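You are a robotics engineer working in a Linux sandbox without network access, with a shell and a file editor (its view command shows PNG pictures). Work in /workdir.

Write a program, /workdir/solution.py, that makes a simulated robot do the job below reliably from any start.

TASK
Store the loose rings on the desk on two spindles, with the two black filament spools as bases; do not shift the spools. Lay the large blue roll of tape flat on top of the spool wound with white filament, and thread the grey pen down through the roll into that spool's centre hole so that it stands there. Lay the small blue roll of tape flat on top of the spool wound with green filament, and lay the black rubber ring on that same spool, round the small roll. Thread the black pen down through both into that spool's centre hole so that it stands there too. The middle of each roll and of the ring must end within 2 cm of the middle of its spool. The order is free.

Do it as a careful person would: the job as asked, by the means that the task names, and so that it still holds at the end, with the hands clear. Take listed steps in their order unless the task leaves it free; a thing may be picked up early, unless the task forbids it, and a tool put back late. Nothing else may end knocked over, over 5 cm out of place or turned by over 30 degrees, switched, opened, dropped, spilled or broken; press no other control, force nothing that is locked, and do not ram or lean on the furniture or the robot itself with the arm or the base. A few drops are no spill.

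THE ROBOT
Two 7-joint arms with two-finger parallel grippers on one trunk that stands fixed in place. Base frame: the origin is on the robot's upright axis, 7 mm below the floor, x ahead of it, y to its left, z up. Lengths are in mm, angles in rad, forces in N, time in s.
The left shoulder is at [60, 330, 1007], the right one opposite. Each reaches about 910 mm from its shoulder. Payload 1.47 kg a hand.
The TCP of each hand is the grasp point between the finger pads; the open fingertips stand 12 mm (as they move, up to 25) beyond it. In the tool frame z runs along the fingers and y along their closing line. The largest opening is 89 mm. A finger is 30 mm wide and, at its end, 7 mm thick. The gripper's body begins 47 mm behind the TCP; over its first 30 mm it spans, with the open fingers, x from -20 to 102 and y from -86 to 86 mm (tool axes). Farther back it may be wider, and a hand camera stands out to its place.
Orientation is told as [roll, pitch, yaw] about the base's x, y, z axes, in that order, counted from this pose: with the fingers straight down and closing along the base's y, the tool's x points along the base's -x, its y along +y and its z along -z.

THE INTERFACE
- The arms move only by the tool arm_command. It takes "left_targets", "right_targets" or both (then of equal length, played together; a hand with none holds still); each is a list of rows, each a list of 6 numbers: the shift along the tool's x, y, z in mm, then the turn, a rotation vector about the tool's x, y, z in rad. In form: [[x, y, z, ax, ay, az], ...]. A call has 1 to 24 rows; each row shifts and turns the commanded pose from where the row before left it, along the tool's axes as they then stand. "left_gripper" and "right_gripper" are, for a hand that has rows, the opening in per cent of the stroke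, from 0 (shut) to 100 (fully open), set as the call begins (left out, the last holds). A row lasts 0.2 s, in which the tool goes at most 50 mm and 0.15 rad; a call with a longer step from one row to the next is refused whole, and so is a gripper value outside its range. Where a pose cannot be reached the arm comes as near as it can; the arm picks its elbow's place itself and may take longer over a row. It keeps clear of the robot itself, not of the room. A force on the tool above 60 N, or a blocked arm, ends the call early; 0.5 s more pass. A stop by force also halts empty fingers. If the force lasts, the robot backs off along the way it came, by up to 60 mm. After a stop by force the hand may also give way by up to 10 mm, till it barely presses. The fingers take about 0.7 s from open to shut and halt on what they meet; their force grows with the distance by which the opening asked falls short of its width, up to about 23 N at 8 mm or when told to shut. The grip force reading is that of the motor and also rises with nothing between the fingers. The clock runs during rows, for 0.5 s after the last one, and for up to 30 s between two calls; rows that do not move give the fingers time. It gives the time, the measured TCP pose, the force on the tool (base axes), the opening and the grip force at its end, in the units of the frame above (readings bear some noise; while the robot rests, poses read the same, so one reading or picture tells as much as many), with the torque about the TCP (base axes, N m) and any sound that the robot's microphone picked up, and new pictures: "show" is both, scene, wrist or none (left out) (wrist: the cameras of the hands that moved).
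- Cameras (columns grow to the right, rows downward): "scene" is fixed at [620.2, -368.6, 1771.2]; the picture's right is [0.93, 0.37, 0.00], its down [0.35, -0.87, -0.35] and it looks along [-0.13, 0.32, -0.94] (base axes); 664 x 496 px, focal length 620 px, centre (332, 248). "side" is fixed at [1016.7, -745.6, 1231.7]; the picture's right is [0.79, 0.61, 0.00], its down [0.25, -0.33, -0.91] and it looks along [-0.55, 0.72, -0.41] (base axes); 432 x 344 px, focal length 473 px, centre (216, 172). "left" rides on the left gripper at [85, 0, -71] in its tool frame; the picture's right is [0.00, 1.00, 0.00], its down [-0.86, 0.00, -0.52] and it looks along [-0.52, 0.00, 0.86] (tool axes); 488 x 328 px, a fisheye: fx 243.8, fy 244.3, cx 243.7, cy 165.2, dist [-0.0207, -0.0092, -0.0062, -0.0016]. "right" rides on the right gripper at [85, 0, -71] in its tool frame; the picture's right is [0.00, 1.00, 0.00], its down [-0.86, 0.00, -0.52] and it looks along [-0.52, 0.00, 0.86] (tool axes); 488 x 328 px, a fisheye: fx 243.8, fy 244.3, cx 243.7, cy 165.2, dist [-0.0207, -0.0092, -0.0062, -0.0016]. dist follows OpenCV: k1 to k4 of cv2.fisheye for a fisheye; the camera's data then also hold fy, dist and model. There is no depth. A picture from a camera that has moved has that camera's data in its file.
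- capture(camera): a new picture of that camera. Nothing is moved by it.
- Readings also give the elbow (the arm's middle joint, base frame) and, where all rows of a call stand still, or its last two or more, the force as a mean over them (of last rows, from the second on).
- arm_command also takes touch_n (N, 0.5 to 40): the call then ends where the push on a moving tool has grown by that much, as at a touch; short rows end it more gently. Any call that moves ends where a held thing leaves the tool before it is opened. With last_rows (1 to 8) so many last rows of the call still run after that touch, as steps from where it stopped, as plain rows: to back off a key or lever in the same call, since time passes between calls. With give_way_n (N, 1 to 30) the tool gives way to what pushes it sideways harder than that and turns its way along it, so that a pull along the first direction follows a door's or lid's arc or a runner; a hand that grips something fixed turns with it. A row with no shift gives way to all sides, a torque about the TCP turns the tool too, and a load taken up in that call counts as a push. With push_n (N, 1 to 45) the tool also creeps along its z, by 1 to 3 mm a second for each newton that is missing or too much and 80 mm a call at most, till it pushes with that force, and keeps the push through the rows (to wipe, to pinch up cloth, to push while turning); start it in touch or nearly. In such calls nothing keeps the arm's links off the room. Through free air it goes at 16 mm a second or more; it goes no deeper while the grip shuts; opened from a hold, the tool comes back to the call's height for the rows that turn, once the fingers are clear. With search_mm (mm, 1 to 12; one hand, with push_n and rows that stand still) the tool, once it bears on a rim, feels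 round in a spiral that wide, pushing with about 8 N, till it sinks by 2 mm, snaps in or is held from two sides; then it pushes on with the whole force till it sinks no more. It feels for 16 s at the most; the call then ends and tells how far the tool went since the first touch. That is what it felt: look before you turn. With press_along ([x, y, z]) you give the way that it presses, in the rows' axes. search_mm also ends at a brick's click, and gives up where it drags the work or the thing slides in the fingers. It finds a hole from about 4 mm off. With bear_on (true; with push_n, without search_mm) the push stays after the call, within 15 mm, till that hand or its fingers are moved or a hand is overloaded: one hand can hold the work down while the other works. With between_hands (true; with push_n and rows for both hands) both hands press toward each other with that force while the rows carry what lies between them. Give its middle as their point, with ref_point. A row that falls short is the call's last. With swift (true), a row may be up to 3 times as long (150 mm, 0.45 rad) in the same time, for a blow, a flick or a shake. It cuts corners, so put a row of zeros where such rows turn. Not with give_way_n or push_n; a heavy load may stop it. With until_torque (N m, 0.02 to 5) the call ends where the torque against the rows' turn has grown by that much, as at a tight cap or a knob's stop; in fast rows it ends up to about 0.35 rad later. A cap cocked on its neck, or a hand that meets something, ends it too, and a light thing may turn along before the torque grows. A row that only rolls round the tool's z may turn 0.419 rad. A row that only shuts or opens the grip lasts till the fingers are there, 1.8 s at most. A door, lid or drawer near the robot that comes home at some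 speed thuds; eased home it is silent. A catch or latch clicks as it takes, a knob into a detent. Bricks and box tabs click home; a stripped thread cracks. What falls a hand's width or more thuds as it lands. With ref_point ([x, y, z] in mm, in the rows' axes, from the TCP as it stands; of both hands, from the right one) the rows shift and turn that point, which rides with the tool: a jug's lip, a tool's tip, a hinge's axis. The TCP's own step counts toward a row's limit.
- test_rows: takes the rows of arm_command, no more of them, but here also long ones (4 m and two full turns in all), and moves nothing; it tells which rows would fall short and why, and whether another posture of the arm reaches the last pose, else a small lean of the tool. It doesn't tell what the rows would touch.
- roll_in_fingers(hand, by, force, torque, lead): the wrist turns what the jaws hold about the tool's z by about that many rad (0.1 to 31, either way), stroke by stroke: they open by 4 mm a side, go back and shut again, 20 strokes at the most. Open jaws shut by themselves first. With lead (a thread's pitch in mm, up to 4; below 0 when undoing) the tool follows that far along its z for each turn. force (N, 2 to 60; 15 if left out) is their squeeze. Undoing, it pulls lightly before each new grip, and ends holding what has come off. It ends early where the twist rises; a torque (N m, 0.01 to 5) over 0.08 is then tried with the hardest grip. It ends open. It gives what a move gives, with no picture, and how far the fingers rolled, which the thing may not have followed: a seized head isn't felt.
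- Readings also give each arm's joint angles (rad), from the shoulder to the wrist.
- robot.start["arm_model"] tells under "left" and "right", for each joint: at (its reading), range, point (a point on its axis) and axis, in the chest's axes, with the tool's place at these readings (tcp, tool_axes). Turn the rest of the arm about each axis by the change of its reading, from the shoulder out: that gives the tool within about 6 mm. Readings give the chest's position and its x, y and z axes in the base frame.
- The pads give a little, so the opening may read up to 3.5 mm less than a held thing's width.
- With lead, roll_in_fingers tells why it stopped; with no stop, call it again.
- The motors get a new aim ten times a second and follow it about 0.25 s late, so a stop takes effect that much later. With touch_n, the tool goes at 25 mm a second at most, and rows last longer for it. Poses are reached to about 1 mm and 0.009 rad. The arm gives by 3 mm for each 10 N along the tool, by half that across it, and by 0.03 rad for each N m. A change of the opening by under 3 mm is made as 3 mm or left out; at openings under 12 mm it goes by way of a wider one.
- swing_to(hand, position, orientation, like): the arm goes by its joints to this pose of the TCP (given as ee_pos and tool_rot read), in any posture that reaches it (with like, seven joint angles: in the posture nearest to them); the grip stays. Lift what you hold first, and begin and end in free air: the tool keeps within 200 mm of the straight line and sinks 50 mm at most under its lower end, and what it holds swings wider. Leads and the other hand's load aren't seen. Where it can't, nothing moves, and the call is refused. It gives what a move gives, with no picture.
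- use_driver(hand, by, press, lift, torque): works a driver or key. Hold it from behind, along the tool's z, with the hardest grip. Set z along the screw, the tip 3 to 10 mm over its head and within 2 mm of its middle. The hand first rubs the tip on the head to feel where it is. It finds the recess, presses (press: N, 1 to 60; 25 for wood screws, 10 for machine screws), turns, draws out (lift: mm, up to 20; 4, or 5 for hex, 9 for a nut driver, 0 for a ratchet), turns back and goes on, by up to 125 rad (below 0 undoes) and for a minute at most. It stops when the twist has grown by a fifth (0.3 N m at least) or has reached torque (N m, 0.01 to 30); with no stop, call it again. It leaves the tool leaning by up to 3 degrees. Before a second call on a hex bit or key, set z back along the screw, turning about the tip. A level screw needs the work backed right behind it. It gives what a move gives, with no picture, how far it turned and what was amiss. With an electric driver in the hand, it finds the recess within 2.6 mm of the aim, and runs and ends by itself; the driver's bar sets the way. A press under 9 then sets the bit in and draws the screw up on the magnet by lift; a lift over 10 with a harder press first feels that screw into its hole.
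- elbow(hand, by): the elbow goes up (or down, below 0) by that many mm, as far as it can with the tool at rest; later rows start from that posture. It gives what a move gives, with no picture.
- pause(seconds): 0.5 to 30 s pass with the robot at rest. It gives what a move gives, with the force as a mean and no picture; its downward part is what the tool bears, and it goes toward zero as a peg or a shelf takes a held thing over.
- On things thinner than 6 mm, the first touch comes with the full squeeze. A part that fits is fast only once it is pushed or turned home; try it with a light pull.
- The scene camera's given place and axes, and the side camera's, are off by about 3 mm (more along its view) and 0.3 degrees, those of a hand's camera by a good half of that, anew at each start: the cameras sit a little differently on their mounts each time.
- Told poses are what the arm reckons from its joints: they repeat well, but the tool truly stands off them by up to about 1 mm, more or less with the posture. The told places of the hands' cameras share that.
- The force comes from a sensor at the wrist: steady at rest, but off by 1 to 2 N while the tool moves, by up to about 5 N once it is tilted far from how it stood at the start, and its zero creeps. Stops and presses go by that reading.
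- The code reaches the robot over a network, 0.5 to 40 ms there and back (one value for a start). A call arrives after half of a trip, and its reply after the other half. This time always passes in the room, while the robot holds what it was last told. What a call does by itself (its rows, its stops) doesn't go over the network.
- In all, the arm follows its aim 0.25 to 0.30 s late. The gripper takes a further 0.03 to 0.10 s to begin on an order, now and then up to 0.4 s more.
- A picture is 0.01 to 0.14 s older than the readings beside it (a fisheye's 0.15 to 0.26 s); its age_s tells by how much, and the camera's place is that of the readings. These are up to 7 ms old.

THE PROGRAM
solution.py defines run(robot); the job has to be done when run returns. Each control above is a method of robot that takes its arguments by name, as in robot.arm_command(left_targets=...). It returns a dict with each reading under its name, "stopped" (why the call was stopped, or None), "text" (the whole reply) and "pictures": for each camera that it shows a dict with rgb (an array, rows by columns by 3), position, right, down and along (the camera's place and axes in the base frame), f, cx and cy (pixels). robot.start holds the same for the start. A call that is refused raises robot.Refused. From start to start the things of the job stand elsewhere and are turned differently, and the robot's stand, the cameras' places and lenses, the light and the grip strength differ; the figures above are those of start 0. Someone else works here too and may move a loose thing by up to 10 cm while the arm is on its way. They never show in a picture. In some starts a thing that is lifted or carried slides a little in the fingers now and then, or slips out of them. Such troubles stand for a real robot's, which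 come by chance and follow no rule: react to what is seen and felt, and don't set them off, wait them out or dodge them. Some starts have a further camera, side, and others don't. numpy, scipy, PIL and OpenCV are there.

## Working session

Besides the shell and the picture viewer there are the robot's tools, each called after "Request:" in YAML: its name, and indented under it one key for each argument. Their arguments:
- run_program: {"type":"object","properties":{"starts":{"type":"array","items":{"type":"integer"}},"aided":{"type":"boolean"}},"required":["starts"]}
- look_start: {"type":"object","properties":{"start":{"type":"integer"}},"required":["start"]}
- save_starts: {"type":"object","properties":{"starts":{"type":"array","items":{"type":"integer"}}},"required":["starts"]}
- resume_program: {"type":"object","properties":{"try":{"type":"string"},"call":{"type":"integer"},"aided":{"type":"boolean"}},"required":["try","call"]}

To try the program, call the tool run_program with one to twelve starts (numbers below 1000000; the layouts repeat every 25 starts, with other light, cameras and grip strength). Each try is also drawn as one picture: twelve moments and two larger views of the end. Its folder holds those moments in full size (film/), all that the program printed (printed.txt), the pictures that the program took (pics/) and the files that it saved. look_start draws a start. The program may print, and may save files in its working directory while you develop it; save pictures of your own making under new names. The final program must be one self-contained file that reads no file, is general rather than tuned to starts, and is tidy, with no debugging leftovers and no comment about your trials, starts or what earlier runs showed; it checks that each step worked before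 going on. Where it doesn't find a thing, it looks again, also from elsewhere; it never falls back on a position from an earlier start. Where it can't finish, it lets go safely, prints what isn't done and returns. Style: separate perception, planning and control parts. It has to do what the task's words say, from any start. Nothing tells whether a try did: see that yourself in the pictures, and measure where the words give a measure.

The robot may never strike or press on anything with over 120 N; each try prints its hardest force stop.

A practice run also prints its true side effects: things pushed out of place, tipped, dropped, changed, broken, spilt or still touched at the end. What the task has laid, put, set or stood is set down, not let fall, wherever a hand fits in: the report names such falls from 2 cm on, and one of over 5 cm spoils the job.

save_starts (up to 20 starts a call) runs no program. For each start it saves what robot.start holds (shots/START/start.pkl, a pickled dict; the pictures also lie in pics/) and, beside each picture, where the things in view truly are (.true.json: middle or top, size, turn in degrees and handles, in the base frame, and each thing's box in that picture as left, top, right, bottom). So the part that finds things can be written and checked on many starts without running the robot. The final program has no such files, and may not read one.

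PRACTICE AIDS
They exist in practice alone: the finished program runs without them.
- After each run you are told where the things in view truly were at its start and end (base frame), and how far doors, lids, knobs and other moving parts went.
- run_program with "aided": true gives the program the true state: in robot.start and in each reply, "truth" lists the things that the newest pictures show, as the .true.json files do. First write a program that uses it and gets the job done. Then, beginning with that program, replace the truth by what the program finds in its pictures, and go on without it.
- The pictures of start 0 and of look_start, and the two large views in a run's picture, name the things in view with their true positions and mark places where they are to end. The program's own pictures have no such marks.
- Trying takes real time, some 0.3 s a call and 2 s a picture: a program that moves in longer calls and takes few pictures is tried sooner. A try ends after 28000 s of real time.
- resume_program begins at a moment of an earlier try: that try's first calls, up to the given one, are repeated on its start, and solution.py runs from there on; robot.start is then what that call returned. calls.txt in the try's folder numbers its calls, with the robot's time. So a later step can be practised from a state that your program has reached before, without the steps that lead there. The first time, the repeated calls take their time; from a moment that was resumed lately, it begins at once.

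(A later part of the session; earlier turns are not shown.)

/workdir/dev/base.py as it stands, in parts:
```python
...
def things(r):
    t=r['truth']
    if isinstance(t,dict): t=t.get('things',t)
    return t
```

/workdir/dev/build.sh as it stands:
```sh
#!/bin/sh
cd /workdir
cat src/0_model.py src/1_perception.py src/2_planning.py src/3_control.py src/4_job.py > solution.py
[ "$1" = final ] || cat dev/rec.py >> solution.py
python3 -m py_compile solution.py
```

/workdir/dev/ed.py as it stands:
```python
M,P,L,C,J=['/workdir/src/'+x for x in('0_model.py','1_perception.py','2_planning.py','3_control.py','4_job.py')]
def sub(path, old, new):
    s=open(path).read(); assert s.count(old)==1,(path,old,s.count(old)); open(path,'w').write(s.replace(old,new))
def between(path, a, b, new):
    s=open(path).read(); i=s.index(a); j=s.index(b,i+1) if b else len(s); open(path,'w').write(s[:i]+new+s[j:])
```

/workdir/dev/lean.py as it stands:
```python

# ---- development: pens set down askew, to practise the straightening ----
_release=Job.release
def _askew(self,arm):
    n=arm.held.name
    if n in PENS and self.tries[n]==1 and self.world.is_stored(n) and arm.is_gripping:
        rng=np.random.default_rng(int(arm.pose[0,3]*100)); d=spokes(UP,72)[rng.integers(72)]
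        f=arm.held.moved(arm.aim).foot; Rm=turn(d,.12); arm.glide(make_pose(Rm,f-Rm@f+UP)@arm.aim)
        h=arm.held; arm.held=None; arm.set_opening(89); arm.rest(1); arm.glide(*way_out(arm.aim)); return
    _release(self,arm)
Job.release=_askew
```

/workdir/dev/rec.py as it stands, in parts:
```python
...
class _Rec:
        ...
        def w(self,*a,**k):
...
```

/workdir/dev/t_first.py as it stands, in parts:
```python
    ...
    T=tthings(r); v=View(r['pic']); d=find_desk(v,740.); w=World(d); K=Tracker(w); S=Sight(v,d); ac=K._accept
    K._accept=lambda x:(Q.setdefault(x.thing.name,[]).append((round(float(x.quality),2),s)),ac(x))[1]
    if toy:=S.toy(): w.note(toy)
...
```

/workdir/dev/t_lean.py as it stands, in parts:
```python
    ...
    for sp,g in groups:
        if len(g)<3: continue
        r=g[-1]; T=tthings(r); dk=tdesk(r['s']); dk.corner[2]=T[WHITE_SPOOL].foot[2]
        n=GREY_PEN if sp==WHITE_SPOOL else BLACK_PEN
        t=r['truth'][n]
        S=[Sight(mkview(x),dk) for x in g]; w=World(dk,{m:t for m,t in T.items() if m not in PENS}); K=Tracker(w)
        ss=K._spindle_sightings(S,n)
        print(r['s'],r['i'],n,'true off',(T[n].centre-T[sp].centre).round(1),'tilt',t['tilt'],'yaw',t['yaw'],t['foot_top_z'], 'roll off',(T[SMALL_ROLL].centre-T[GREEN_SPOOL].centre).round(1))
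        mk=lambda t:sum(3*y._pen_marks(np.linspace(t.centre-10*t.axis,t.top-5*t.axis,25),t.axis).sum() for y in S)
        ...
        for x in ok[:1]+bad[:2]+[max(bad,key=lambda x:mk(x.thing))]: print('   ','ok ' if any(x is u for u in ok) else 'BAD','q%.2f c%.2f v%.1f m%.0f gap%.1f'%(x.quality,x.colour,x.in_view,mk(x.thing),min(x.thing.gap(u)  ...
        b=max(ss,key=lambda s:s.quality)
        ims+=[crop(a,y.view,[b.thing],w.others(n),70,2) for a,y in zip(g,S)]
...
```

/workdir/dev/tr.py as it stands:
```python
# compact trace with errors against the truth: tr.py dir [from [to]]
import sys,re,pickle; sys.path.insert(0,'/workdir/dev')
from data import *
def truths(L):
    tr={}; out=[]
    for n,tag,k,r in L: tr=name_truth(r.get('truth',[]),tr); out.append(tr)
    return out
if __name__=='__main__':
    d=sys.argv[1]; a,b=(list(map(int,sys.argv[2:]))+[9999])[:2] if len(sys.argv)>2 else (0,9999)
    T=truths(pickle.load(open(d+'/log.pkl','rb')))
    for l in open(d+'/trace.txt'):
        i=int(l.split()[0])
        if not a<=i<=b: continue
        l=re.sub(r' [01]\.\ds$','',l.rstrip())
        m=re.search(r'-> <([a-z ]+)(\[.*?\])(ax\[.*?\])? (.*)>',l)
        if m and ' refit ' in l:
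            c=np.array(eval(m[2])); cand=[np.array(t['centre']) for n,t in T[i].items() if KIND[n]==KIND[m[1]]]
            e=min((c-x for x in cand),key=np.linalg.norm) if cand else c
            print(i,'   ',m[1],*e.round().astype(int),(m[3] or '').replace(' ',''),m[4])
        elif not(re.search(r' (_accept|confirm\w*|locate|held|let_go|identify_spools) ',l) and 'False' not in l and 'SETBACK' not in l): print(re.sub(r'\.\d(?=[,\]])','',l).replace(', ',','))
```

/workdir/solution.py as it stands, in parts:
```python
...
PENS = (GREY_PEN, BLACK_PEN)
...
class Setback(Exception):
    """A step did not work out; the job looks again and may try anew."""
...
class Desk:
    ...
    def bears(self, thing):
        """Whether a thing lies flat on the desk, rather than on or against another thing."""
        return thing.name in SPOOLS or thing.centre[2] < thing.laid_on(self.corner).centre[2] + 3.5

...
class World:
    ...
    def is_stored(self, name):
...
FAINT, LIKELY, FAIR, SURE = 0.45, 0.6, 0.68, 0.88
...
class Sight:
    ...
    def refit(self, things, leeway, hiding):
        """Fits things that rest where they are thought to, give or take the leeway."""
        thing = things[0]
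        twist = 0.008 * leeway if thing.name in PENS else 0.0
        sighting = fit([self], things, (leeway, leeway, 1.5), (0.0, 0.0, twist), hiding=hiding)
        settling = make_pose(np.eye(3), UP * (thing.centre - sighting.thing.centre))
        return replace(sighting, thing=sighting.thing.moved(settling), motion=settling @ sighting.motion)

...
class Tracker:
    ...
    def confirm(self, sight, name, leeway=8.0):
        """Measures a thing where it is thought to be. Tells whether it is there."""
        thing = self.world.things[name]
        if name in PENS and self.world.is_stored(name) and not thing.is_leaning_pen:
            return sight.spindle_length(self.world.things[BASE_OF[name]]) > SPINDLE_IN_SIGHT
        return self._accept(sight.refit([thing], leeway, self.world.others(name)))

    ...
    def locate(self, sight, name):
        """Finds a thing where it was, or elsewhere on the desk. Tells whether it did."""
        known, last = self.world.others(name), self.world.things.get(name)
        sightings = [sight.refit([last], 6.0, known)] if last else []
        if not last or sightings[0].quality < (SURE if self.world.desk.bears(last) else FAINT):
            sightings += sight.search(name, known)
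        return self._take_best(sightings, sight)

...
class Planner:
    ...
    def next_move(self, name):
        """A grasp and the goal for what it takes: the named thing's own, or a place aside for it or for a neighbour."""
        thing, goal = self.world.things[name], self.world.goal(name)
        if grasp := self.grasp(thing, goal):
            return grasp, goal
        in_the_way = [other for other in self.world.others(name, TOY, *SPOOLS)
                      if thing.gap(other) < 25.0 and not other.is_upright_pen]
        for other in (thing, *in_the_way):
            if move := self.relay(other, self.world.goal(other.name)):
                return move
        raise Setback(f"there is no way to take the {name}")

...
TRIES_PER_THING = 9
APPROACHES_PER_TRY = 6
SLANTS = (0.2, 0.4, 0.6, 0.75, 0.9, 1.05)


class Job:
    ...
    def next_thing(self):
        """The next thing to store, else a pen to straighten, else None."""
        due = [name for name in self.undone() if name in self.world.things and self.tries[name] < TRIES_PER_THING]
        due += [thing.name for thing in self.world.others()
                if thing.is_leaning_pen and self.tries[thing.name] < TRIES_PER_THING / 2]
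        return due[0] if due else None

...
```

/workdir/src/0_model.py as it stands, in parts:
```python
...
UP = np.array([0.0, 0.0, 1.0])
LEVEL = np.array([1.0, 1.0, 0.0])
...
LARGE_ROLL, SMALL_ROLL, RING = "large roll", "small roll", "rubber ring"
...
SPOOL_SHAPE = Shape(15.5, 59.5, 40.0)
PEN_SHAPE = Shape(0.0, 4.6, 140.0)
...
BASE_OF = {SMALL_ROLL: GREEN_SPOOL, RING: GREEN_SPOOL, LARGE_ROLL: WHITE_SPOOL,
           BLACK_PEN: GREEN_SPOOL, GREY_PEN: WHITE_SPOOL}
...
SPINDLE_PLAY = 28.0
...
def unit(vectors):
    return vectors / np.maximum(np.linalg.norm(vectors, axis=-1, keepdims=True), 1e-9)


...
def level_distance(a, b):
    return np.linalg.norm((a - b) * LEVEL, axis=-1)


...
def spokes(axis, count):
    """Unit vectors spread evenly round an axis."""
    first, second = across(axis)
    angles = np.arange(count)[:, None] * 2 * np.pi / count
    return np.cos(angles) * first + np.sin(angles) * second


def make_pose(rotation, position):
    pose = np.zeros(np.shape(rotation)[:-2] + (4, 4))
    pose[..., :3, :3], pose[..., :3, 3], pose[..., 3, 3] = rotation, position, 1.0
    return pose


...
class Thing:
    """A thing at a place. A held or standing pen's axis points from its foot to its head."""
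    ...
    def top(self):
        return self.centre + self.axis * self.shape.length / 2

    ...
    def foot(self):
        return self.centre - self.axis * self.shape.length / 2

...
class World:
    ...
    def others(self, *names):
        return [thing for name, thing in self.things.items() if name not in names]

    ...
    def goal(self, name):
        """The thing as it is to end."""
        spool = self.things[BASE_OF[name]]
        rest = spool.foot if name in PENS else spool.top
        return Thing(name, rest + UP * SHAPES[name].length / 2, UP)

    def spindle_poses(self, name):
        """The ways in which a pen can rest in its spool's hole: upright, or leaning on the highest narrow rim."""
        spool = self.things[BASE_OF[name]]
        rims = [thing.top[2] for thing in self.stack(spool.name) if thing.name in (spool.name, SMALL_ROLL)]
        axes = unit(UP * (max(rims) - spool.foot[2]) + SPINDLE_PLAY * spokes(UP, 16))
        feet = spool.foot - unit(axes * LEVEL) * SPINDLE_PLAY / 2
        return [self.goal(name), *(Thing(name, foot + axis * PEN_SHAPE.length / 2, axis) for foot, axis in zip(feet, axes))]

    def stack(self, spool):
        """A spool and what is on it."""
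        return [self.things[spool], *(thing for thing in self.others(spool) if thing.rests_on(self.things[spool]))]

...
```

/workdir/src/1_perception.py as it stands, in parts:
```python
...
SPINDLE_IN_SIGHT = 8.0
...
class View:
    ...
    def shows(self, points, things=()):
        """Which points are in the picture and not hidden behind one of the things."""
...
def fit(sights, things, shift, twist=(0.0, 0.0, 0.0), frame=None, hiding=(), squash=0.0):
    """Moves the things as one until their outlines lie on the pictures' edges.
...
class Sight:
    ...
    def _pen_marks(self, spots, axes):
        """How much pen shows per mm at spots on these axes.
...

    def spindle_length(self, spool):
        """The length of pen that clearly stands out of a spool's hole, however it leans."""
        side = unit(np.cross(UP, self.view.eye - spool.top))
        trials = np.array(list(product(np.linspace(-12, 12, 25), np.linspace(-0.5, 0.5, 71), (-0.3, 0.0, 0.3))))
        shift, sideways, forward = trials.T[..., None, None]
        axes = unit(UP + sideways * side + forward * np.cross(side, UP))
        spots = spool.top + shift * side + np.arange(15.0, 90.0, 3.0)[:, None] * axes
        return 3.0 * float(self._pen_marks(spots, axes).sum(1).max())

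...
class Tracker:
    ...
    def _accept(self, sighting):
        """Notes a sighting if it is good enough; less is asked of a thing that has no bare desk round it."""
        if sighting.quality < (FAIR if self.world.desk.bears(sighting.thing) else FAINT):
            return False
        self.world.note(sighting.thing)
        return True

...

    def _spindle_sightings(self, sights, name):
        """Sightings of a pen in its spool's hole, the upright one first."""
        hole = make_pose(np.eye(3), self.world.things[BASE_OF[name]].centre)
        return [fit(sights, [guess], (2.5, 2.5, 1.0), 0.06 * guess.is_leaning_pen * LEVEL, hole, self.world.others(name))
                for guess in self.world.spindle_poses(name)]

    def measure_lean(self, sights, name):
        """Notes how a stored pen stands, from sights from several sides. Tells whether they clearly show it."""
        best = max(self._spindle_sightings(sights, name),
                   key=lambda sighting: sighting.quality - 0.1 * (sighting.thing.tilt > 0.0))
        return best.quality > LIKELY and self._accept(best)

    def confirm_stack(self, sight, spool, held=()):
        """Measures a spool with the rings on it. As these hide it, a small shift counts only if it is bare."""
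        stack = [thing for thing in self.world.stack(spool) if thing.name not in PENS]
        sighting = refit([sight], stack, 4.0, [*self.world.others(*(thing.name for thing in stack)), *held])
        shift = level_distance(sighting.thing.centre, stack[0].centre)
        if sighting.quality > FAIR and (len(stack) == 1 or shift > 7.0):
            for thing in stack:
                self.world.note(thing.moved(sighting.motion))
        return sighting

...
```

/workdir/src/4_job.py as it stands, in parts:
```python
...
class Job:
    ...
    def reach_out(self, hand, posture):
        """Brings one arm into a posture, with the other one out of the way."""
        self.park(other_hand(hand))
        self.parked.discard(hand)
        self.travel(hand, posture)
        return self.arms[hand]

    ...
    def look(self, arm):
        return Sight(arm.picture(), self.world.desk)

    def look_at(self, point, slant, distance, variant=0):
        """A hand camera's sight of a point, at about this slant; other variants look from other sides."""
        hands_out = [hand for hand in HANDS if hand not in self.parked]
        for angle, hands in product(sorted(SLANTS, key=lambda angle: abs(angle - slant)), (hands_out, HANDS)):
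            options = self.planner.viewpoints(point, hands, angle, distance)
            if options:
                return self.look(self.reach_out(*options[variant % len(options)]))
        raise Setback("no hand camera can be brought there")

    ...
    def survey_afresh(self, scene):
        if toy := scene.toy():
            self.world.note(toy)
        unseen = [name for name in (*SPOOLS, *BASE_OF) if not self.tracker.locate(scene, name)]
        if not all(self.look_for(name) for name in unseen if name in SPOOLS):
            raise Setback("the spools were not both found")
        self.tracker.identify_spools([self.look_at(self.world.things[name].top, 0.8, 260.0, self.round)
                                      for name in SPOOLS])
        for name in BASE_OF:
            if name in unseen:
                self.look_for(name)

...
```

View /tmp/a.png

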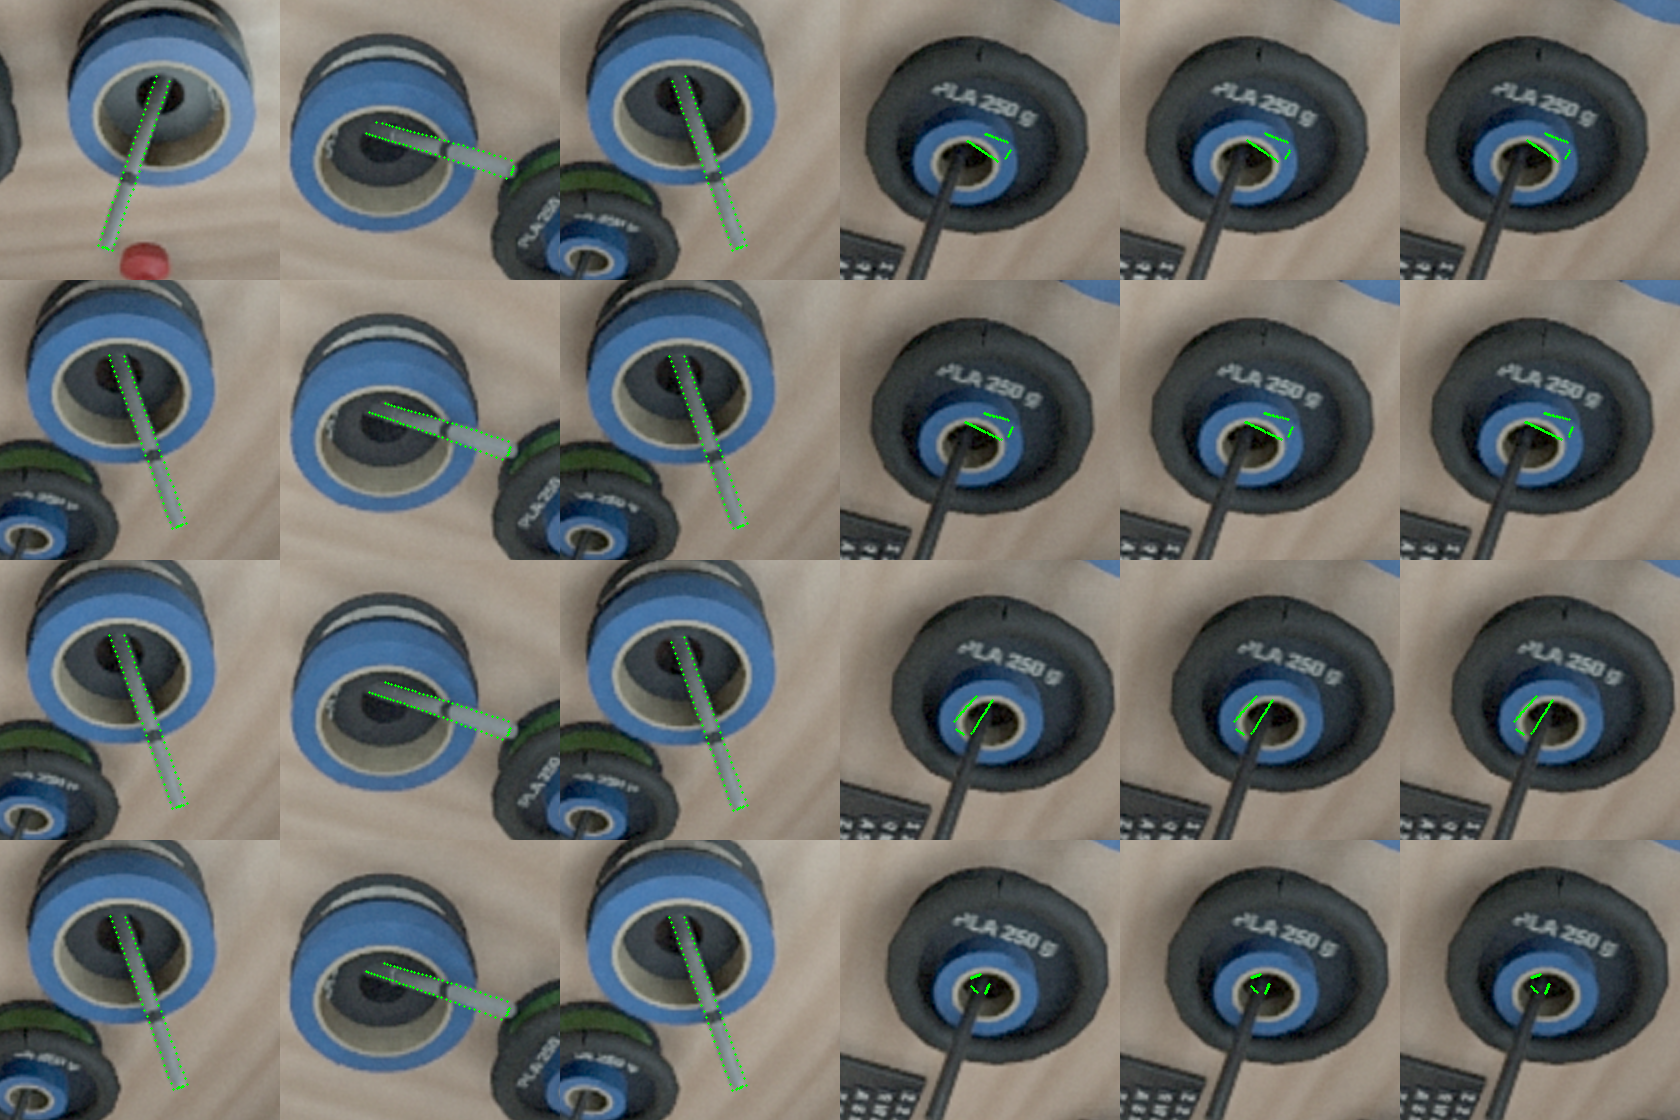

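```bash
cd /workdir && export OMP_NUM_THREADS=1 && python3 - <<'E'
exec(open('dev/ed.py').read())
between(M,'    def spindle_poses(self, name):','    def stack(self, spool):','''    def spindle_poses(self, name):
        """The ways in which a pen can rest in its spool's hole: upright, or leaning on the highest narrow rim."""
        spool = self.things[BASE_OF[name]]
        rim = max(thing.top[2] for thing in self.stack(spool.name) if thing.name in (spool.name, SMALL_ROLL))
        slants = SPINDLE_PLAY * spokes(UP, 16)
        axes = unit(UP * (rim - spool.foot[2]) + slants)
        centres = spool.foot + (UP * PEN_SHAPE.outer - slants + axes * PEN_SHAPE.length) / 2
        return [self.goal(name), *(Thing(name, centre, axis) for centre, axis in zip(centres, axes))]

''')
between(P,'    def _spindle_sightings(self, sights, name):','    def confirm_stack(','''    def _spindle_sightings(self, sights, name):
        """Sightings of a pen in its spool's hole that show enough of its length."""
        hole, hiding = make_pose(np.eye(3), self.world.things[BASE_OF[name]].centre), self.world.others(name)
        sightings = [fit(sights, [guess], (2.5, 2.5, 1.0), 0.06 * guess.is_leaning_pen * LEVEL, hole, hiding)
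                     for guess in self.world.spindle_poses(name)]
        return [sighting for sighting in sightings
                if np.mean([sight.head_length(sighting.thing) for sight in sights]) > SPINDLE_IN_SIGHT]

    def measure_lean(self, sights, name):
        """Notes how a stored pen stands, from sights from several sides. Tells whether they clearly show it."""
        best = max(self._spindle_sightings(sights, name), default=None,
                   key=lambda sighting: sighting.quality - 0.1 * (sighting.thing.tilt > 0.0))
        return best is not None and self._accept(best)

''')
sub(P,'''    def spindle_length(self, spool):''','''    def head_length(self, pen):
        """The length of a pen's upper half that clearly shows."""
        return PEN_SHAPE.length / 2 * float(self._pen_marks(np.linspace(pen.centre, pen.top, 25)[:-1], pen.axis).mean())

    def spindle_length(self, spool):''')
sub(J,'''            if options:
                return self.look(self.reach_out(*options[variant % len(options)]))
''','''            if variant < len(options):
                return self.look(self.reach_out(*options[variant]))
''')
sub(J,'0.8, 260.0, self.round)','0.8, 260.0, self.round % 4)')
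s=open('/workdir/dev/t_lean.py').read()
i=s.index("        print(r['s'],r['i'],n"); j=s.index("        b=max(ss")
s=s[:i]+"""        ok=K.measure_lean(S,n); got=w.things.get(n)
        print(r['s'],r['i'],n,'true',(T[n].centre-T[sp].centre).round(0),abs(90-t['tilt']),'->',ok,got and ((got.centre-T[n].centre).round(1),round(np.degrees(got.tilt))),sorted({(round(x.quality,2),round(np.degrees(x.thing.tilt)),round(np.mean([y.head_length(x.thing) for y in S])),round(np.linalg.norm(x.thing.centre-T[n].centre))) for x in ss})[::-1][:4],flush=True)
        if not ss: continue
"""+s[j:]
open('/workdir/dev/t_lean.py','w').write(s.replace("round(x.quality,2)","round(float(x.quality),2)"))
E
python3 dev/t_lean.py runs/030_start100 runs/030_start105 runs/030_start112 | cut -c1-190; awk 'length>120' src/*
```

```text
100 172 grey pen true [27.  1. 39.] 37 -> True (array([-1.1,  0.6, -0.4]), 39) [(0.86, 39, 49, 1), (0.86, 39, 48, 1), (0.77, 39, 34, 0)]
100 181 black pen true [  4. -15.  46.] 23 -> True (array([-1. ,  1.6, -0.4]), 22) [(0.68, 22, 46, 2), (0.67, 22, 46, 2), (0.67, 19, 42, 2), (0.66, 16, 39, 2)]
100 197 grey pen true [27.  1. 39.] 37 -> True (array([-1. ,  0.6, -0.5]), 39) [(0.87, 39, 47, 1), (0.86, 40, 48, 1), (0.85, 37, 45, 1)]
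100 206 black pen true [  4. -15.  46.] 23 -> True (array([-1.1,  2. , -0.5]), 23) [(0.71, 23, 44, 2), (0.7, 21, 44, 2), (0.68, 19, 43, 3), (0.67, 14, 38, 3)]
100 222 grey pen true [27.  1. 39.] 37 -> True (array([-1.1,  0.8, -0.5]), 39) [(0.9, 39, 47, 1), (0.89, 39, 48, 2), (0.87, 37, 45, 2)]
100 231 black pen true [  4. -15.  46.] 23 -> True (array([-1.1,  2.2,  1. ]), 19) [(0.69, 21, 45, 2), (0.69, 19, 43, 3), (0.68, 21, 44, 2), (0.64, 15, 38, 2)]
100 247 grey pen true [27.  1. 39.] 37 -> True (array([-1.3,  1. , -0.9]), 39) [(0.88, 39, 48, 2), (0.88, 39, 47, 2), (0.87, 37, 46, 1)]
100 256 black pen true [  4. -15.  46.] 23 -> True (array([-0.8,  2.2, -0.6]), 23) [(0.7, 23, 45, 2), (0.7, 19, 41, 2), (0.68, 15, 38, 3), (0.67, 17, 41, 2)]
100 272 grey pen true [27.  1. 39.] 37 -> True (array([-1.2,  1. , -0.4]), 39) [(0.89, 39, 46, 2), (0.88, 39, 46, 1), (0.87, 36, 44, 2)]
100 281 black pen true [  4. -15.  46.] 23 -> True (array([-1.2,  1.9, -0.5]), 23) [(0.69, 23, 44, 2), (0.69, 21, 44, 3), (0.67, 20, 44, 2), (0.64, 16, 39, 2)]
100 323 grey pen true [-1. -2. 50.] 0 -> True (array([-0. ,  1.1, -0.4]), 0) [(0.7, 0, 26, 1)]
100 332 black pen true [  4. -15.  46.] 23 -> True (array([ 3.8, -7. , -1.2]), 28) [(0.66, 28, 35, 8), (0.65, 26, 35, 7), (0.65, 21, 36, 3), (0.65, 19, 38, 2)]
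105 178 grey pen true [ 21. -16.  40.] 37 -> True (array([-1.8,  1.2, -1.8]), 37) [(0.88, 37, 51, 3), (0.87, 37, 51, 1), (0.86, 37, 50, 1)]
105 188 black pen true [-7. 16. 45.] 25 -> True (array([ 0.1, -2.1, -0.4]), 28) [(0.59, 28, 21, 2), (0.59, 27, 22, 2), (0.56, 25, 21, 1), (0.53, 25, 17, 3)]
105 218 grey pen true [ 20. -17.  40.] 37 -> True (array([-0.6,  0.3, -2. ]), 38) [(0.89, 38, 57, 2), (0.86, 36, 50, 3), (0.85, 35, 51, 2)]
105 228 black pen true [-7. 16. 45.] 25 -> True (array([0.9, 0.9, 0.3]), 25) [(0.58, 25, 28, 1), (0.57, 25, 30, 1), (0.57, 25, 27, 2), (0.54, 26, 28, 1)]
105 270 grey pen true [-6.  5. 50.] 1 -> True (array([-0. ,  0.5, -0.9]), 0) [(0.83, 0, 35, 1)]
105 280 black pen true [-7. 16. 45.] 25 -> True (array([ 0.2, -0.6, -0.7]), 26) [(0.6, 26, 26, 1), (0.59, 25, 27, 1), (0.57, 26, 27, 2)]
112 270 grey pen true [  3. -26.  41.] 37 -> True (array([ 0.4,  1.4, -0.2]), 36) [(0.88, 36, 46, 1), (0.85, 35, 46, 2), (0.82, 35, 43, 1)]
112 280 black pen true [  5. -16.  46.] 24 -> True (array([-0.8, -0.1, -0.3]), 24) [(0.51, 24, 17, 1), (0.5, 24, 17, 0), (0.5, 23, 16, 1), (0.41, 17, 13, 2)]
112 323 grey pen true [ 1. -1. 50.] 0 -> True (array([0.1, 0.5, 0.8]), 0) [(0.61, 0, 32, 1)]
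112 332 black pen true [  5. -16.  46.] 24 -> True (array([-0.8,  0.2, -0.8]), 25) [(0.51, 25, 18, 1), (0.48, 21, 13, 2), (0.46, 27, 16, 2), (0.4, 18, 11, 3)]
            in_hole = level_distance(foot, goal.foot) < SPOOL_SHAPE.outer and foot[2] < goal.foot[2] + SPOOL_SHAPE.length
```

```bash
cd /workdir && export OMP_NUM_THREADS=1 && python3 - <<'E'
exec(open('dev/ed.py').read())
sub(L,'''            in_hole = level_distance(foot, goal.foot) < SPOOL_SHAPE.outer and foot[2] < goal.foot[2] + SPOOL_SHAPE.length
''','''            in_hole = np.linalg.norm(foot - goal.foot) < SPOOL_SHAPE.length
''')
s=open('/workdir/dev/t_lean.py').read()
s=s.replace("        if len(g)<3: continue\n","").replace("        t=r['truth'][n]\n","        t=r['truth'][n]\n        if level_distance(T[n].centre,T[sp].centre)>40: print('(absent)',end=' ')\n")
open('/workdir/dev/t_lean.py','w').write(s)
E
(python3 dev/t_lean.py runs/029_start7* > /tmp/l1.txt &  python3 dev/t_lean.py runs/029_start8* > /tmp/l2.txt; wait); cat /tmp/l1.txt /tmp/l2.txt | cut -c1-170; awk 'length>120' src/*
```

```text
75 170 grey pen true [-1.  2. 50.] 0 -> True (array([ 0.1, -2.7, -0.5]), 0) [(0.88, 0, 33, 3), (0.65, 33, 31, 29), (0.65, 31, 28, 28), (0.64, 25, 32, 21)]
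75 173 black pen true [-3.  1. 50.] 2 -> False None [(0.49, 22, 20, 19), (0.48, 13, 16, 11), (0.47, 23, 18, 19), (0.46, 24, 17, 20)]
(absent) 76 147 grey pen true [-137. -103.  -16.] 90 -> False None []
(absent) 76 150 black pen true [-105. -122.  -16.] 90 -> False None []
(absent) 76 199 grey pen true [-137. -103.  -16.] 90 -> False None []
(absent) 76 202 black pen true [ -98. -134.  -16.] 30 -> False None []
76 285 grey pen true [ 1.  2. 50.] 0 -> True (array([-0.3, -0.2, -0.1]), 0) [(0.66, 0, 24, 0)]
76 288 black pen true [ 1. -1. 50.] 0 -> True (array([ 0.4, -0. , -0.9]), 0) [(0.5, 0, 23, 1), (0.4, 7, 14, 5)]
77 172 grey pen true [ 1.  0. 50.] 0 -> True (array([0.5, 2.5, 0.1]), 0) [(0.62, 0, 26, 3)]
77 175 black pen true [-2.  0. 50.] 0 -> True (array([ 0.1,  3.9, -0.3]), 0) [(0.56, 0, 27, 4), (0.55, 19, 22, 11), (0.52, 6, 27, 3), (0.51, 18, 19, 9)]
(absent) 78 78 grey pen true [-211.  -35.  -15.] 90 -> False None []
(absent) 78 81 black pen true [-218.  255.  -15.] 90 -> False None []
(absent) 78 174 grey pen true [-211.  -35.  -15.] 90 -> False None []
(absent) 78 177 black pen true [-206.  246.  -15.] 90 -> False None []
(absent) 78 227 grey pen true [-211.  -35.  -15.] 90 -> False None []
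(absent) 78 230 black pen true [-135.  131.   50.] 0 -> False None []
78 308 grey pen true [-1.  0. 50.] 0 -> True (array([1.5, 0.9, 0.3]), 0) [(0.65, 0, 32, 2)]
78 311 black pen true [-1.  0. 50.] 0 -> False None [(0.43, 0, 16, 2)]
79 191 grey pen true [ 1.  2. 50.] 1 -> True (array([ 0.2, -1.1,  0.1]), 0) [(0.81, 0, 29, 1), (0.64, 35, 27, 33), (0.62, 33, 23, 29), (0.52, 31, 22, 22)]
79 194 black pen true [ 0.  2. 50.] 0 -> False None [(0.44, 23, 9, 19), (0.42, 23, 11, 19), (0.37, 0, 13, 1), (0.34, 22, 10, 19)]
80 168 grey pen true [ 0.  1. 50.] 0 -> True (array([ 1.4, -1.4,  0.1]), 0) [(0.71, 0, 42, 2)]
80 172 black pen true [ 0.  1. 50.] 0 -> False None [(0.41, 0, 19, 2), (0.27, 24, 13, 17), (0.26, 24, 13, 17)]
81 166 grey pen true [ 1.  0. 50.] 0 -> True (array([ 0.4, -1.9,  0.3]), 0) [(0.77, 0, 35, 2), (0.66, 26, 32, 20), (0.66, 25, 33, 19), (0.62, 34, 29, 28)]
81 169 black pen true [-1. -1. 50.] 1 -> True (array([ 0.6, -2.7, -0.2]), 0) [(0.53, 0, 23, 3), (0.52, 6, 20, 3)]
82 168 grey pen true [-2. -1. 50.] 0 -> True (array([-0.2,  0.5,  0.3]), 0) [(0.86, 0, 31, 1), (0.7, 28, 28, 18), (0.66, 31, 18, 20), (0.66, 26, 14, 18)]
82 171 black pen true [-1.  0. 50.] 0 -> True (array([-0.9, -0.4, -0.6]), 0) [(0.54, 0, 27, 1)]
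85 181 grey pen true [ 0.  0. 50.] 0 -> True (array([ 0.4, -1.1,  0.3]), 0) [(0.74, 0, 34, 1)]
85 184 black pen true [ 0.  0. 50.] 0 -> True (array([-0.2, -1.1, -0.4]), 0) [(0.53, 0, 27, 1)]
(absent) 87 134 grey pen true [-235.  -20.  -15.] 90 -> False None []
87 138 black pen true [-2.  1. 50.] 0 -> True (array([ 0.9, -1.7, -0. ]), 0) [(0.5, 0, 25, 2)]
87 176 grey pen true [ 0.  1. 50.] 0 -> True (array([-0.1,  0.8,  0. ]), 0) [(0.66, 0, 33, 1), (0.63, 22, 17, 14)]
87 180 black pen true [-2.  1. 50.] 0 -> True (array([ 1. , -0.9, -0.5]), 0) [(0.47, 0, 18, 1)]
88 173 grey pen true [ -3. -27.  41.] 37 -> True (array([ 0.1, -3.8, -1.7]), 37) [(0.81, 37, 57, 4), (0.79, 29, 57, 3), (0.78, 23, 53, 9), (0.65, 30, 49, 8)]
88 176 black pen true [ 0.  0. 50.] 0 -> False None [(0.36, 0, 14, 1)]
89 186 grey pen true [ 0.  0. 50.] 0 -> True (array([0. , 1.7, 0.4]), 0) [(0.55, 0, 28, 2), (0.38, 31, 13, 25), (0.35, 24, 12, 20)]
89 189 black pen true [ 2.  1. 50.] 0 -> False None [(0.35, 0, 15, 2)]
```

```bash
cd /workdir && dev/build.sh && cat dev/lean.py >> solution.py && python3 -m py_compile solution.py
```

```text
(no output)
```

Request:
run_program:
  starts: [125,130,137,133]
  aided: true

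```text
start 125: the program ran to its end; ended at 404 s after 289 calls; force stops 0; side effects: none; picture: runs/031_start125/film.png
truly, at the start (base frame, mm): masking tape middle [593.0, 108.0, 759.0], turned -46.0 degrees; filament spool middle [566.0, -79.0, 767.0], turned 43.0 degrees; pen middle [386.0, -115.0, 751.0], turned -10.0 degrees; insulating tape middle [475.0, 51.0, 756.0], turned 142.0 degrees; filament spool middle [660.0, -221.0, 767.0], turned 41.0 degrees; ball stand middle [812.0, -123.0, 757.0], turned -49.0 degrees; pen middle [513.0, -321.0, 751.0], turned 169.0 degrees; rubber stress toy middle [768.0, 18.0, 773.0], turned -49.0 degrees; keyboard esc key middle [691.0, -406.0, 762.0], slid to -0.0 (shut 0.0, open 3.0)
truly, at the end (base frame, mm): masking tape middle [567.0, -78.0, 799.0], turned -62.0 degrees; filament spool middle [566.0, -79.0, 767.0], turned 43.0 degrees; pen middle [563.0, -82.0, 817.0], turned 13.0 degrees; insulating tape middle [661.0, -219.0, 796.0], turned 117.0 degrees; filament spool middle [660.0, -221.0, 767.0], turned 41.0 degrees; ball stand middle [654.0, -225.0, 797.0], turned -5.0 degrees; pen middle [661.0, -219.0, 817.0], turned -109.0 degrees; flannel shirt middle [409.0, 576.0, 1446.0], turned -49.0 degrees
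truly, parts that move: keyboard esc key slides from 0 (shut) to 3 (open) mm: -0 at the start, -0 to -0 on the way, -0 at the end; keyboard one key slides from 0 (shut) to 3 (open) mm: -0 at the start, -0 to -0 on the way, -0 at the end; keyboard letter q key slides from 0 (shut) to 3 (open) mm: -0 at the start, -0 to -0 on the way, -0 at the end; keyboard letter a key slides from 0 (shut) to 3 (open) mm: -0 at the start, -0 to -0 on the way, -0 at the end; keyboard letter z key slides from 0 (shut) to 3 (open) mm: -0 at the start, -0 to -0 on the way, -0 at the end; keyboard two key slides from 0 (shut) to 3 (open) mm: -0 at the start, -0 to -0 on the way, -0 at the end; keyboard letter w key slides from 0 (shut) to 3 (open) mm: -0 at the start, -0 to -0 on the way, -0 at the end; keyboard letter s key slides from 0 (shut) to 3 (open) mm: -0 at the start, -0 to -0 on the way, -0 at the end
Setback: the grey pen is not seen where it was set down.

start 130: the program ran to its end; ended at 583 s after 349 calls; force stops 0; side effects: none; picture: runs/031_start130/film.png
truly, at the start (base frame, mm): masking tape middle [588.0, 158.0, 753.0], turned -114.0 degrees; filament spool middle [586.0, -67.0, 761.0], turned -46.0 degrees; pen middle [383.0, -64.0, 745.0], turned 170.0 degrees; insulating tape middle [459.0, 64.0, 750.0], turned 142.0 degrees; filament spool middle [581.0, -334.0, 761.0], turned -27.0 degrees; ball stand middle [786.0, -87.0, 751.0], turned 42.0 degrees; pen middle [514.0, -161.0, 745.0], turned 107.0 degrees; rubber stress toy middle [754.0, 47.0, 767.0], turned -46.0 degrees
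truly, at the end (base frame, mm): masking tape middle [584.0, -66.0, 793.0], turned -136.0 degrees; filament spool middle [586.0, -66.0, 761.0], turned -46.0 degrees; pen middle [587.0, -67.0, 811.0], turned -46.0 degrees; insulating tape middle [580.0, -333.0, 790.0], turned 92.0 degrees; filament spool middle [581.0, -334.0, 761.0], turned -27.0 degrees; ball stand middle [586.0, -329.0, 791.0], turned -123.0 degrees; pen middle [581.0, -334.0, 811.0], turned 146.0 degrees; flannel shirt middle [368.0, 587.0, 1440.0], turned -46.0 degrees
truly, parts that move: keyboard one key slides from 0 (shut) to 3 (open) mm: -0 at the start, -0 to -0 on the way, -0 at the end; keyboard letter q key slides from 0 (shut) to 3 (open) mm: -0 at the start, -0 to -0 on the way, -0 at the end; keyboard esc key slides from 0 (shut) to 3 (open) mm: -0 at the start, -0 to -0 on the way, -0 at the end; keyboard letter a key slides from 0 (shut) to 3 (open) mm: -0 at the start, -0 to -0 on the way, -0 at the end; keyboard two key slides from 0 (shut) to 3 (open) mm: -0 at the start, -0 to -0 on the way, -0 at the end; keyboard letter z key slides from 0 (shut) to 3 (open) mm: -0 at the start, -0 to -0 on the way, -0 at the end; keyboard letter w key slides from 0 (shut) to 3 (open) mm: -0 at the start, -0 to -0 on the way, -0 at the end; keyboard letter x key slides from 0 (shut) to 3 (open) mm: -0 at the start, -0 to -0 on the way, -0 at the end
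Setback: there is no way to take the black pen.

start 137: the simulator could not run this start; take another

start 133: the program ran to its end; ended at 390 s after 280 calls; force stops 0; side effects: none; picture: runs/031_start133/film.png
truly, at the start (base frame, mm): masking tape middle [686.0, 72.0, 760.0], turned -129.0 degrees; filament spool middle [595.0, -47.0, 768.0], turned 128.0 degrees; pen middle [307.0, -92.0, 752.0], turned 66.0 degrees; insulating tape middle [422.0, -37.0, 757.0], turned 30.0 degrees; filament spool middle [592.0, -338.0, 768.0], turned 159.0 degrees; ball stand middle [811.0, -152.0, 758.0], turned 11.0 degrees; pen middle [412.0, -160.0, 752.0], turned -160.0 degrees; flannel shirt middle [420.0, 556.0, 1447.0], turned -51.0 degrees; keyboard esc key middle [660.0, -437.0, 763.0], slid to -0.0 (shut 0.0, open 3.0); keyboard letter z key middle [684.0, -435.0, 763.0], slid to -0.0 (shut 0.0, open 3.0); keyboard letter a key middle [695.0, -418.0, 763.0], slid to -0.0 (shut 0.0, open 3.0); keyboard letter q key middle [708.0, -402.0, 763.0], slid to -0.0 (shut 0.0, open 3.0); keyboard one key middle [719.0, -384.0, 763.0], slid to -0.0 (shut 0.0, open 3.0)
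truly, at the end (base frame, mm): masking tape middle [595.0, -45.0, 800.0], turned -138.0 degrees; filament spool middle [595.0, -47.0, 768.0], turned 128.0 degrees; pen middle [596.0, -46.0, 818.0], turned -12.0 degrees; insulating tape middle [592.0, -337.0, 797.0], turned -10.0 degrees; filament spool middle [592.0, -338.0, 768.0], turned 159.0 degrees; ball stand middle [598.0, -340.0, 798.0], turned -157.0 degrees; pen middle [590.0, -340.0, 818.0], turned -120.0 degrees; flannel shirt middle [420.0, 556.0, 1447.0], turned -51.0 degrees
truly, parts that move: keyboard esc key slides from 0 (shut) to 3 (open) mm: -0 at the start, -0 to -0 on the way, -0 at the end; keyboard letter z key slides from 0 (shut) to 3 (open) mm: -0 at the start, -0 to -0 on the way, -0 at the end; keyboard letter a key slides from 0 (shut) to 3 (open) mm: -0 at the start, -0 to -0 on the way, -0 at the end; keyboard letter q key slides from 0 (shut) to 3 (open) mm: -0 at the start, -0 to -0 on the way, -0 at the end; keyboard one key slides from 0 (shut) to 3 (open) mm: -0 at the start, -0 to -0 on the way, -0 at the end; keyboard letter s key slides from 0 (shut) to 3 (open) mm: -0 at the start, -0 to -0 on the way, -0 at the end; keyboard letter x key slides from 0 (shut) to 3 (open) mm: -0 at the start, -0 to -0 on the way, -0 at the end; keyboard letter w key slides from 0 (shut) to 3 (open) mm: -0 at the start, -0 to -0 on the way, -0 at the end
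```

```bash
cd /workdir && export OMP_NUM_THREADS=1 && python3 dev/res.py runs/031_start{125,130,133}; grep -E "next_move|relay|measure_lean|store" runs/031_start130/trace.txt | cut -c1-220 | tail -32; grep -E -B3 "not seen" runs/031_start125/trace.txt | cut -c1-200 | head
```

```text
031_start125 290 2 7 1 2 4 sp 0 0 | repick 3 relower 0 around 0 unconf [('16', 'small'), ('173', 'grey'), ('178', 'grey')] | grey pen is not seen where it was set down. 
031_start130 350 1 7 2 0 1 sp 1 0 | repick 8 relower 0 around 3 unconf [('142', 'grey'), ('249', 'black')] | Setback: there is no way to take the black pen. 
031_start133 281 1 6 2 3 1 sp 0 0 | repick 1 relower 0 around 0 unconf [] | 
38  next_move [rubber ring] -> [G(right cost1.3 lean0 o42 [728.0, -108.0, 764.0]) rubber ring[579.4, -332.7, 786.8]] 0.5s
69 store [rubber ring] -> None 1.4s
69  next_move [large roll] -> [G(left cost0.4 lean0 o42 [567.0, 198.0, 771.0]) large roll[589.4, -69.2, 793.4]] 0.6s
98 store [large roll] -> None 1.5s
98  next_move [black pen] -> [G(right cost2.9 lean22 o28 [525.0, -205.0, 770.0]) black pen[579.4, -332.7, 810.9]] 0.3s
135 store [black pen] -> None 1.3s
135  next_move [grey pen] -> [G(right cost1.3 lean45 o28 [335.0, -61.0, 770.0]) grey pen[585.9, -67.0, 811.0]] 0.2s
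143  next_move [grey pen] -> [G(right cost0.8 lean45 o28 [336.0, -57.0, 770.0]) grey pen[585.9, -67.0, 811.0]] 0.2s
147  next_move [grey pen] -> [G(right cost1.4 lean45 o28 [372.0, -146.0, 770.0]) grey pen[585.9, -67.0, 811.0]] 0.2s
180 store [grey pen] -> None 2.8s
191  measure_lean [[] grey pen] -> True 1.9s
201  measure_lean [[] black pen] -> True 2.0s
201  next_move [black pen] -> [G(right cost0.6 lean-19 o28 [585.0, -352.0, 858.0]) black pen[579.4, -332.7, 810.9]] 0.2s
213  next_move [black pen] -> [G(right cost0.3 lean-19 o28 [588.0, -360.0, 858.0]) black pen[579.4, -332.7, 810.9]] 0.2s
217   relay [black pen[601.3, -408.5, 745.5]ax[0.27, -0.96, 0.0] black pen[579.4, -332.7, 810.9]] -> None 417.7s
217  next_move [black pen] -> SETBACK there is no way to take the black pen 429.5s
217 store [black pen] -> SETBACK there is no way to take the black pen 431.0s
228  measure_lean [[] grey pen] -> True 1.9s
241  next_move [black pen] -> [G(right cost0.6 lean-20 o28 [585.0, -352.0, 860.0]) black pen[579.4, -332.7, 810.9]] 0.2s
245   relay [black pen[593.0, -372.3, 807.6]ax[0.18, -0.38, 0.91] black pen[579.4, -332.7, 810.9]] -> None 372.9s
245   relay [small roll[577.8, -333.0, 790.4] small roll[579.4, -332.7, 790.4]] -> [G(right cost7.4 lean28 o72 [578.0, -334.0, 812.0]) small roll[467.7, -224.8, 750.4]] 3.1s
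245  next_move [black pen] -> [G(right cost7.4 lean28 o72 [578.0, -334.0, 812.0]) small roll[467.7, -224.8, 750.4]] 467.9s
249   relay [black pen[593.0, -372.3, 807.6]ax[0.18, -0.38, 0.91] black pen[579.4, -332.7, 810.9]] -> None 380.5s
249   relay [small roll[580.0, -333.6, 790.4] small roll[579.4, -332.7, 790.4]] -> [G(right cost6.2 lean20 o72 [580.0, -337.0, 811.0]) small roll[694.0, -229.5, 750.4]] 2.2s
249  next_move [black pen] -> [G(right cost6.2 lean20 o72 [580.0, -337.0, 811.0]) small roll[694.0, -229.5, 750.4]] 470.3s
253  next_move [black pen] -> [G(right cost0.6 lean-20 o28 [589.0, -358.0, 860.0]) black pen[579.4, -332.7, 810.9]] 0.2s
265  next_move [black pen] -> [G(right cost3.3 lean-20 o28 [588.0, -359.0, 860.0]) black pen[579.4, -332.7, 810.9]] 0.2s
296 store [black pen] -> None 941.3s
296  next_move [grey pen] -> [G(right cost0.4 lean-8 o28 [594.0, -107.0, 851.0]) grey pen[585.9, -67.0, 810.9]] 0.2s
327 store [grey pen] -> None 1.0s
338  measure_lean [[] grey pen] -> True 2.2s
348  measure_lean [[] black pen] -> True 2.3s
167   lower [] -> True 0.0s
173    spindle_length [white spool[566.7, -78.9, 766.9]] -> -53.80 0.1s
173   confirm [grey pen] -> False 0.1s
173  put_down [grey pen[566.7, -78.9, 817.0]] -> SETBACK the grey pen is not seen where it was set down 0.3s
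173 store [grey pen] -> SETBACK the grey pen is not seen where it was set down 1.0s
```

```bash
cd /workdir && export OMP_NUM_THREADS=1 && python3 - <<'E'
exec(open('dev/ed.py').read())
sub(L,'''            return grasp, goal
        in_the_way =''','''            return grasp, goal
        if self.world.is_stored(name):
            raise Setback(f"there is no way to straighten the {name}")
        in_the_way =''')
sub(P,'''        if not last or sightings[0].quality < (SURE if self.world.desk.bears(last) else FAINT):
''','''        if not last or (self.world.desk.bears(last) and sightings[0].quality < SURE):
''')
between(P,'        thing = self.world.things[name]\n        if name in PENS and self.world.is_stored(name) and not','    def _spindle_sightings','''        world, thing = self.world, self.world.things[name]
        is_spindle = name in PENS and world.is_stored(name)
        if (thing.is_leaning_pen or not is_spindle) and self._accept(refit([sight], [thing], leeway, world.others(name))):
            return True
        return is_spindle and sight.spindle_length(world.things[BASE_OF[name]]) > SPINDLE_IN_SIGHT

''')
sub(P,'''        if (thing.is_leaning_pen or not is_spindle) and self._accept(refit([sight], [thing], leeway, world.others(name))):
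            return True
''','''        is_measurable = thing.is_leaning_pen or not is_spindle
        if is_measurable and self._accept(refit([sight], [thing], leeway, world.others(name))):
            return True
''')
sub(J,'''        due += [thing.name for thing in self.world.others()
                if thing.is_leaning_pen and self.tries[thing.name] < TRIES_PER_THING / 2]
''','''        due += [thing.name for thing in self.world.others()
                if thing.is_upright_pen and thing.tilt > SEEMLY_LEAN and self.tries[thing.name] < TRIES_PER_THING / 2]
''')
sub(J,'APPROACHES_PER_TRY = 6\n','APPROACHES_PER_TRY = 6\nSEEMLY_LEAN = np.radians(30.0)\n')
import re
for f in (J,):
    s=open(f).read().replace('SEEMLY_LEAN','LARGEST_LEAN'); open(f,'w').write(s)
s=open(C).read().rstrip('\n')+'\n\n'; open(C,'w').write(s)
E
awk 'length>120' src/*; dev/build.sh final; grep -n -B4 -A1 "^# =====.*" solution.py | grep -A3 -B3 "The job" ; python3 -m pyflakes solution.py 2>&1 | head; python3 -m pycodestyle --max-line-length=120 solution.py 2>&1 | head
python3 - <<'E'
import ast,re
s=open('/workdir/solution.py').read(); t=ast.parse(s)
names=set()
for n in ast.walk(t):
    if isinstance(n,(ast.FunctionDef,ast.ClassDef)): names.add(n.name)
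for n in t.body:
    if isinstance(n,ast.Assign):
        for x in ast.walk(n.targets[0]):
            if isinstance(x,ast.Name): names.add(x.id)
print([n for n in names if len(re.findall(r'\b'+n+r'\b',s))<2])
print([m.start() for m in re.finditer(r'\n\n\n\n',s)], [s[m.start()-30:m.end()+5] for m in re.finditer(r'[^\n=]\n\n# ====',s)])
E
```

```text
1550-
1551-
1552:# ======================================================================================
1553-# The job
1554:# ======================================================================================
1555-
python3.13: No module named pyflakes
python3.13: No module named pycodestyle
[]
[79389] ['atial.transform import Rotation\n\n# =========', 'hape.outer) > clearly else held\n\n# =========', 'rn HANDS[1 - HANDS.index(hand)]\n\n# =========']
```

```bash
cd /workdir && python3 - <<'E'
import glob
for f in sorted(glob.glob('/workdir/src/*.py')):
    s=open(f).read().strip('\n')+'\n'
    open(f,'w').write(s if f.endswith('job.py') else s+'\n\n')
E
dev/build.sh
```

```text
(no output)
```

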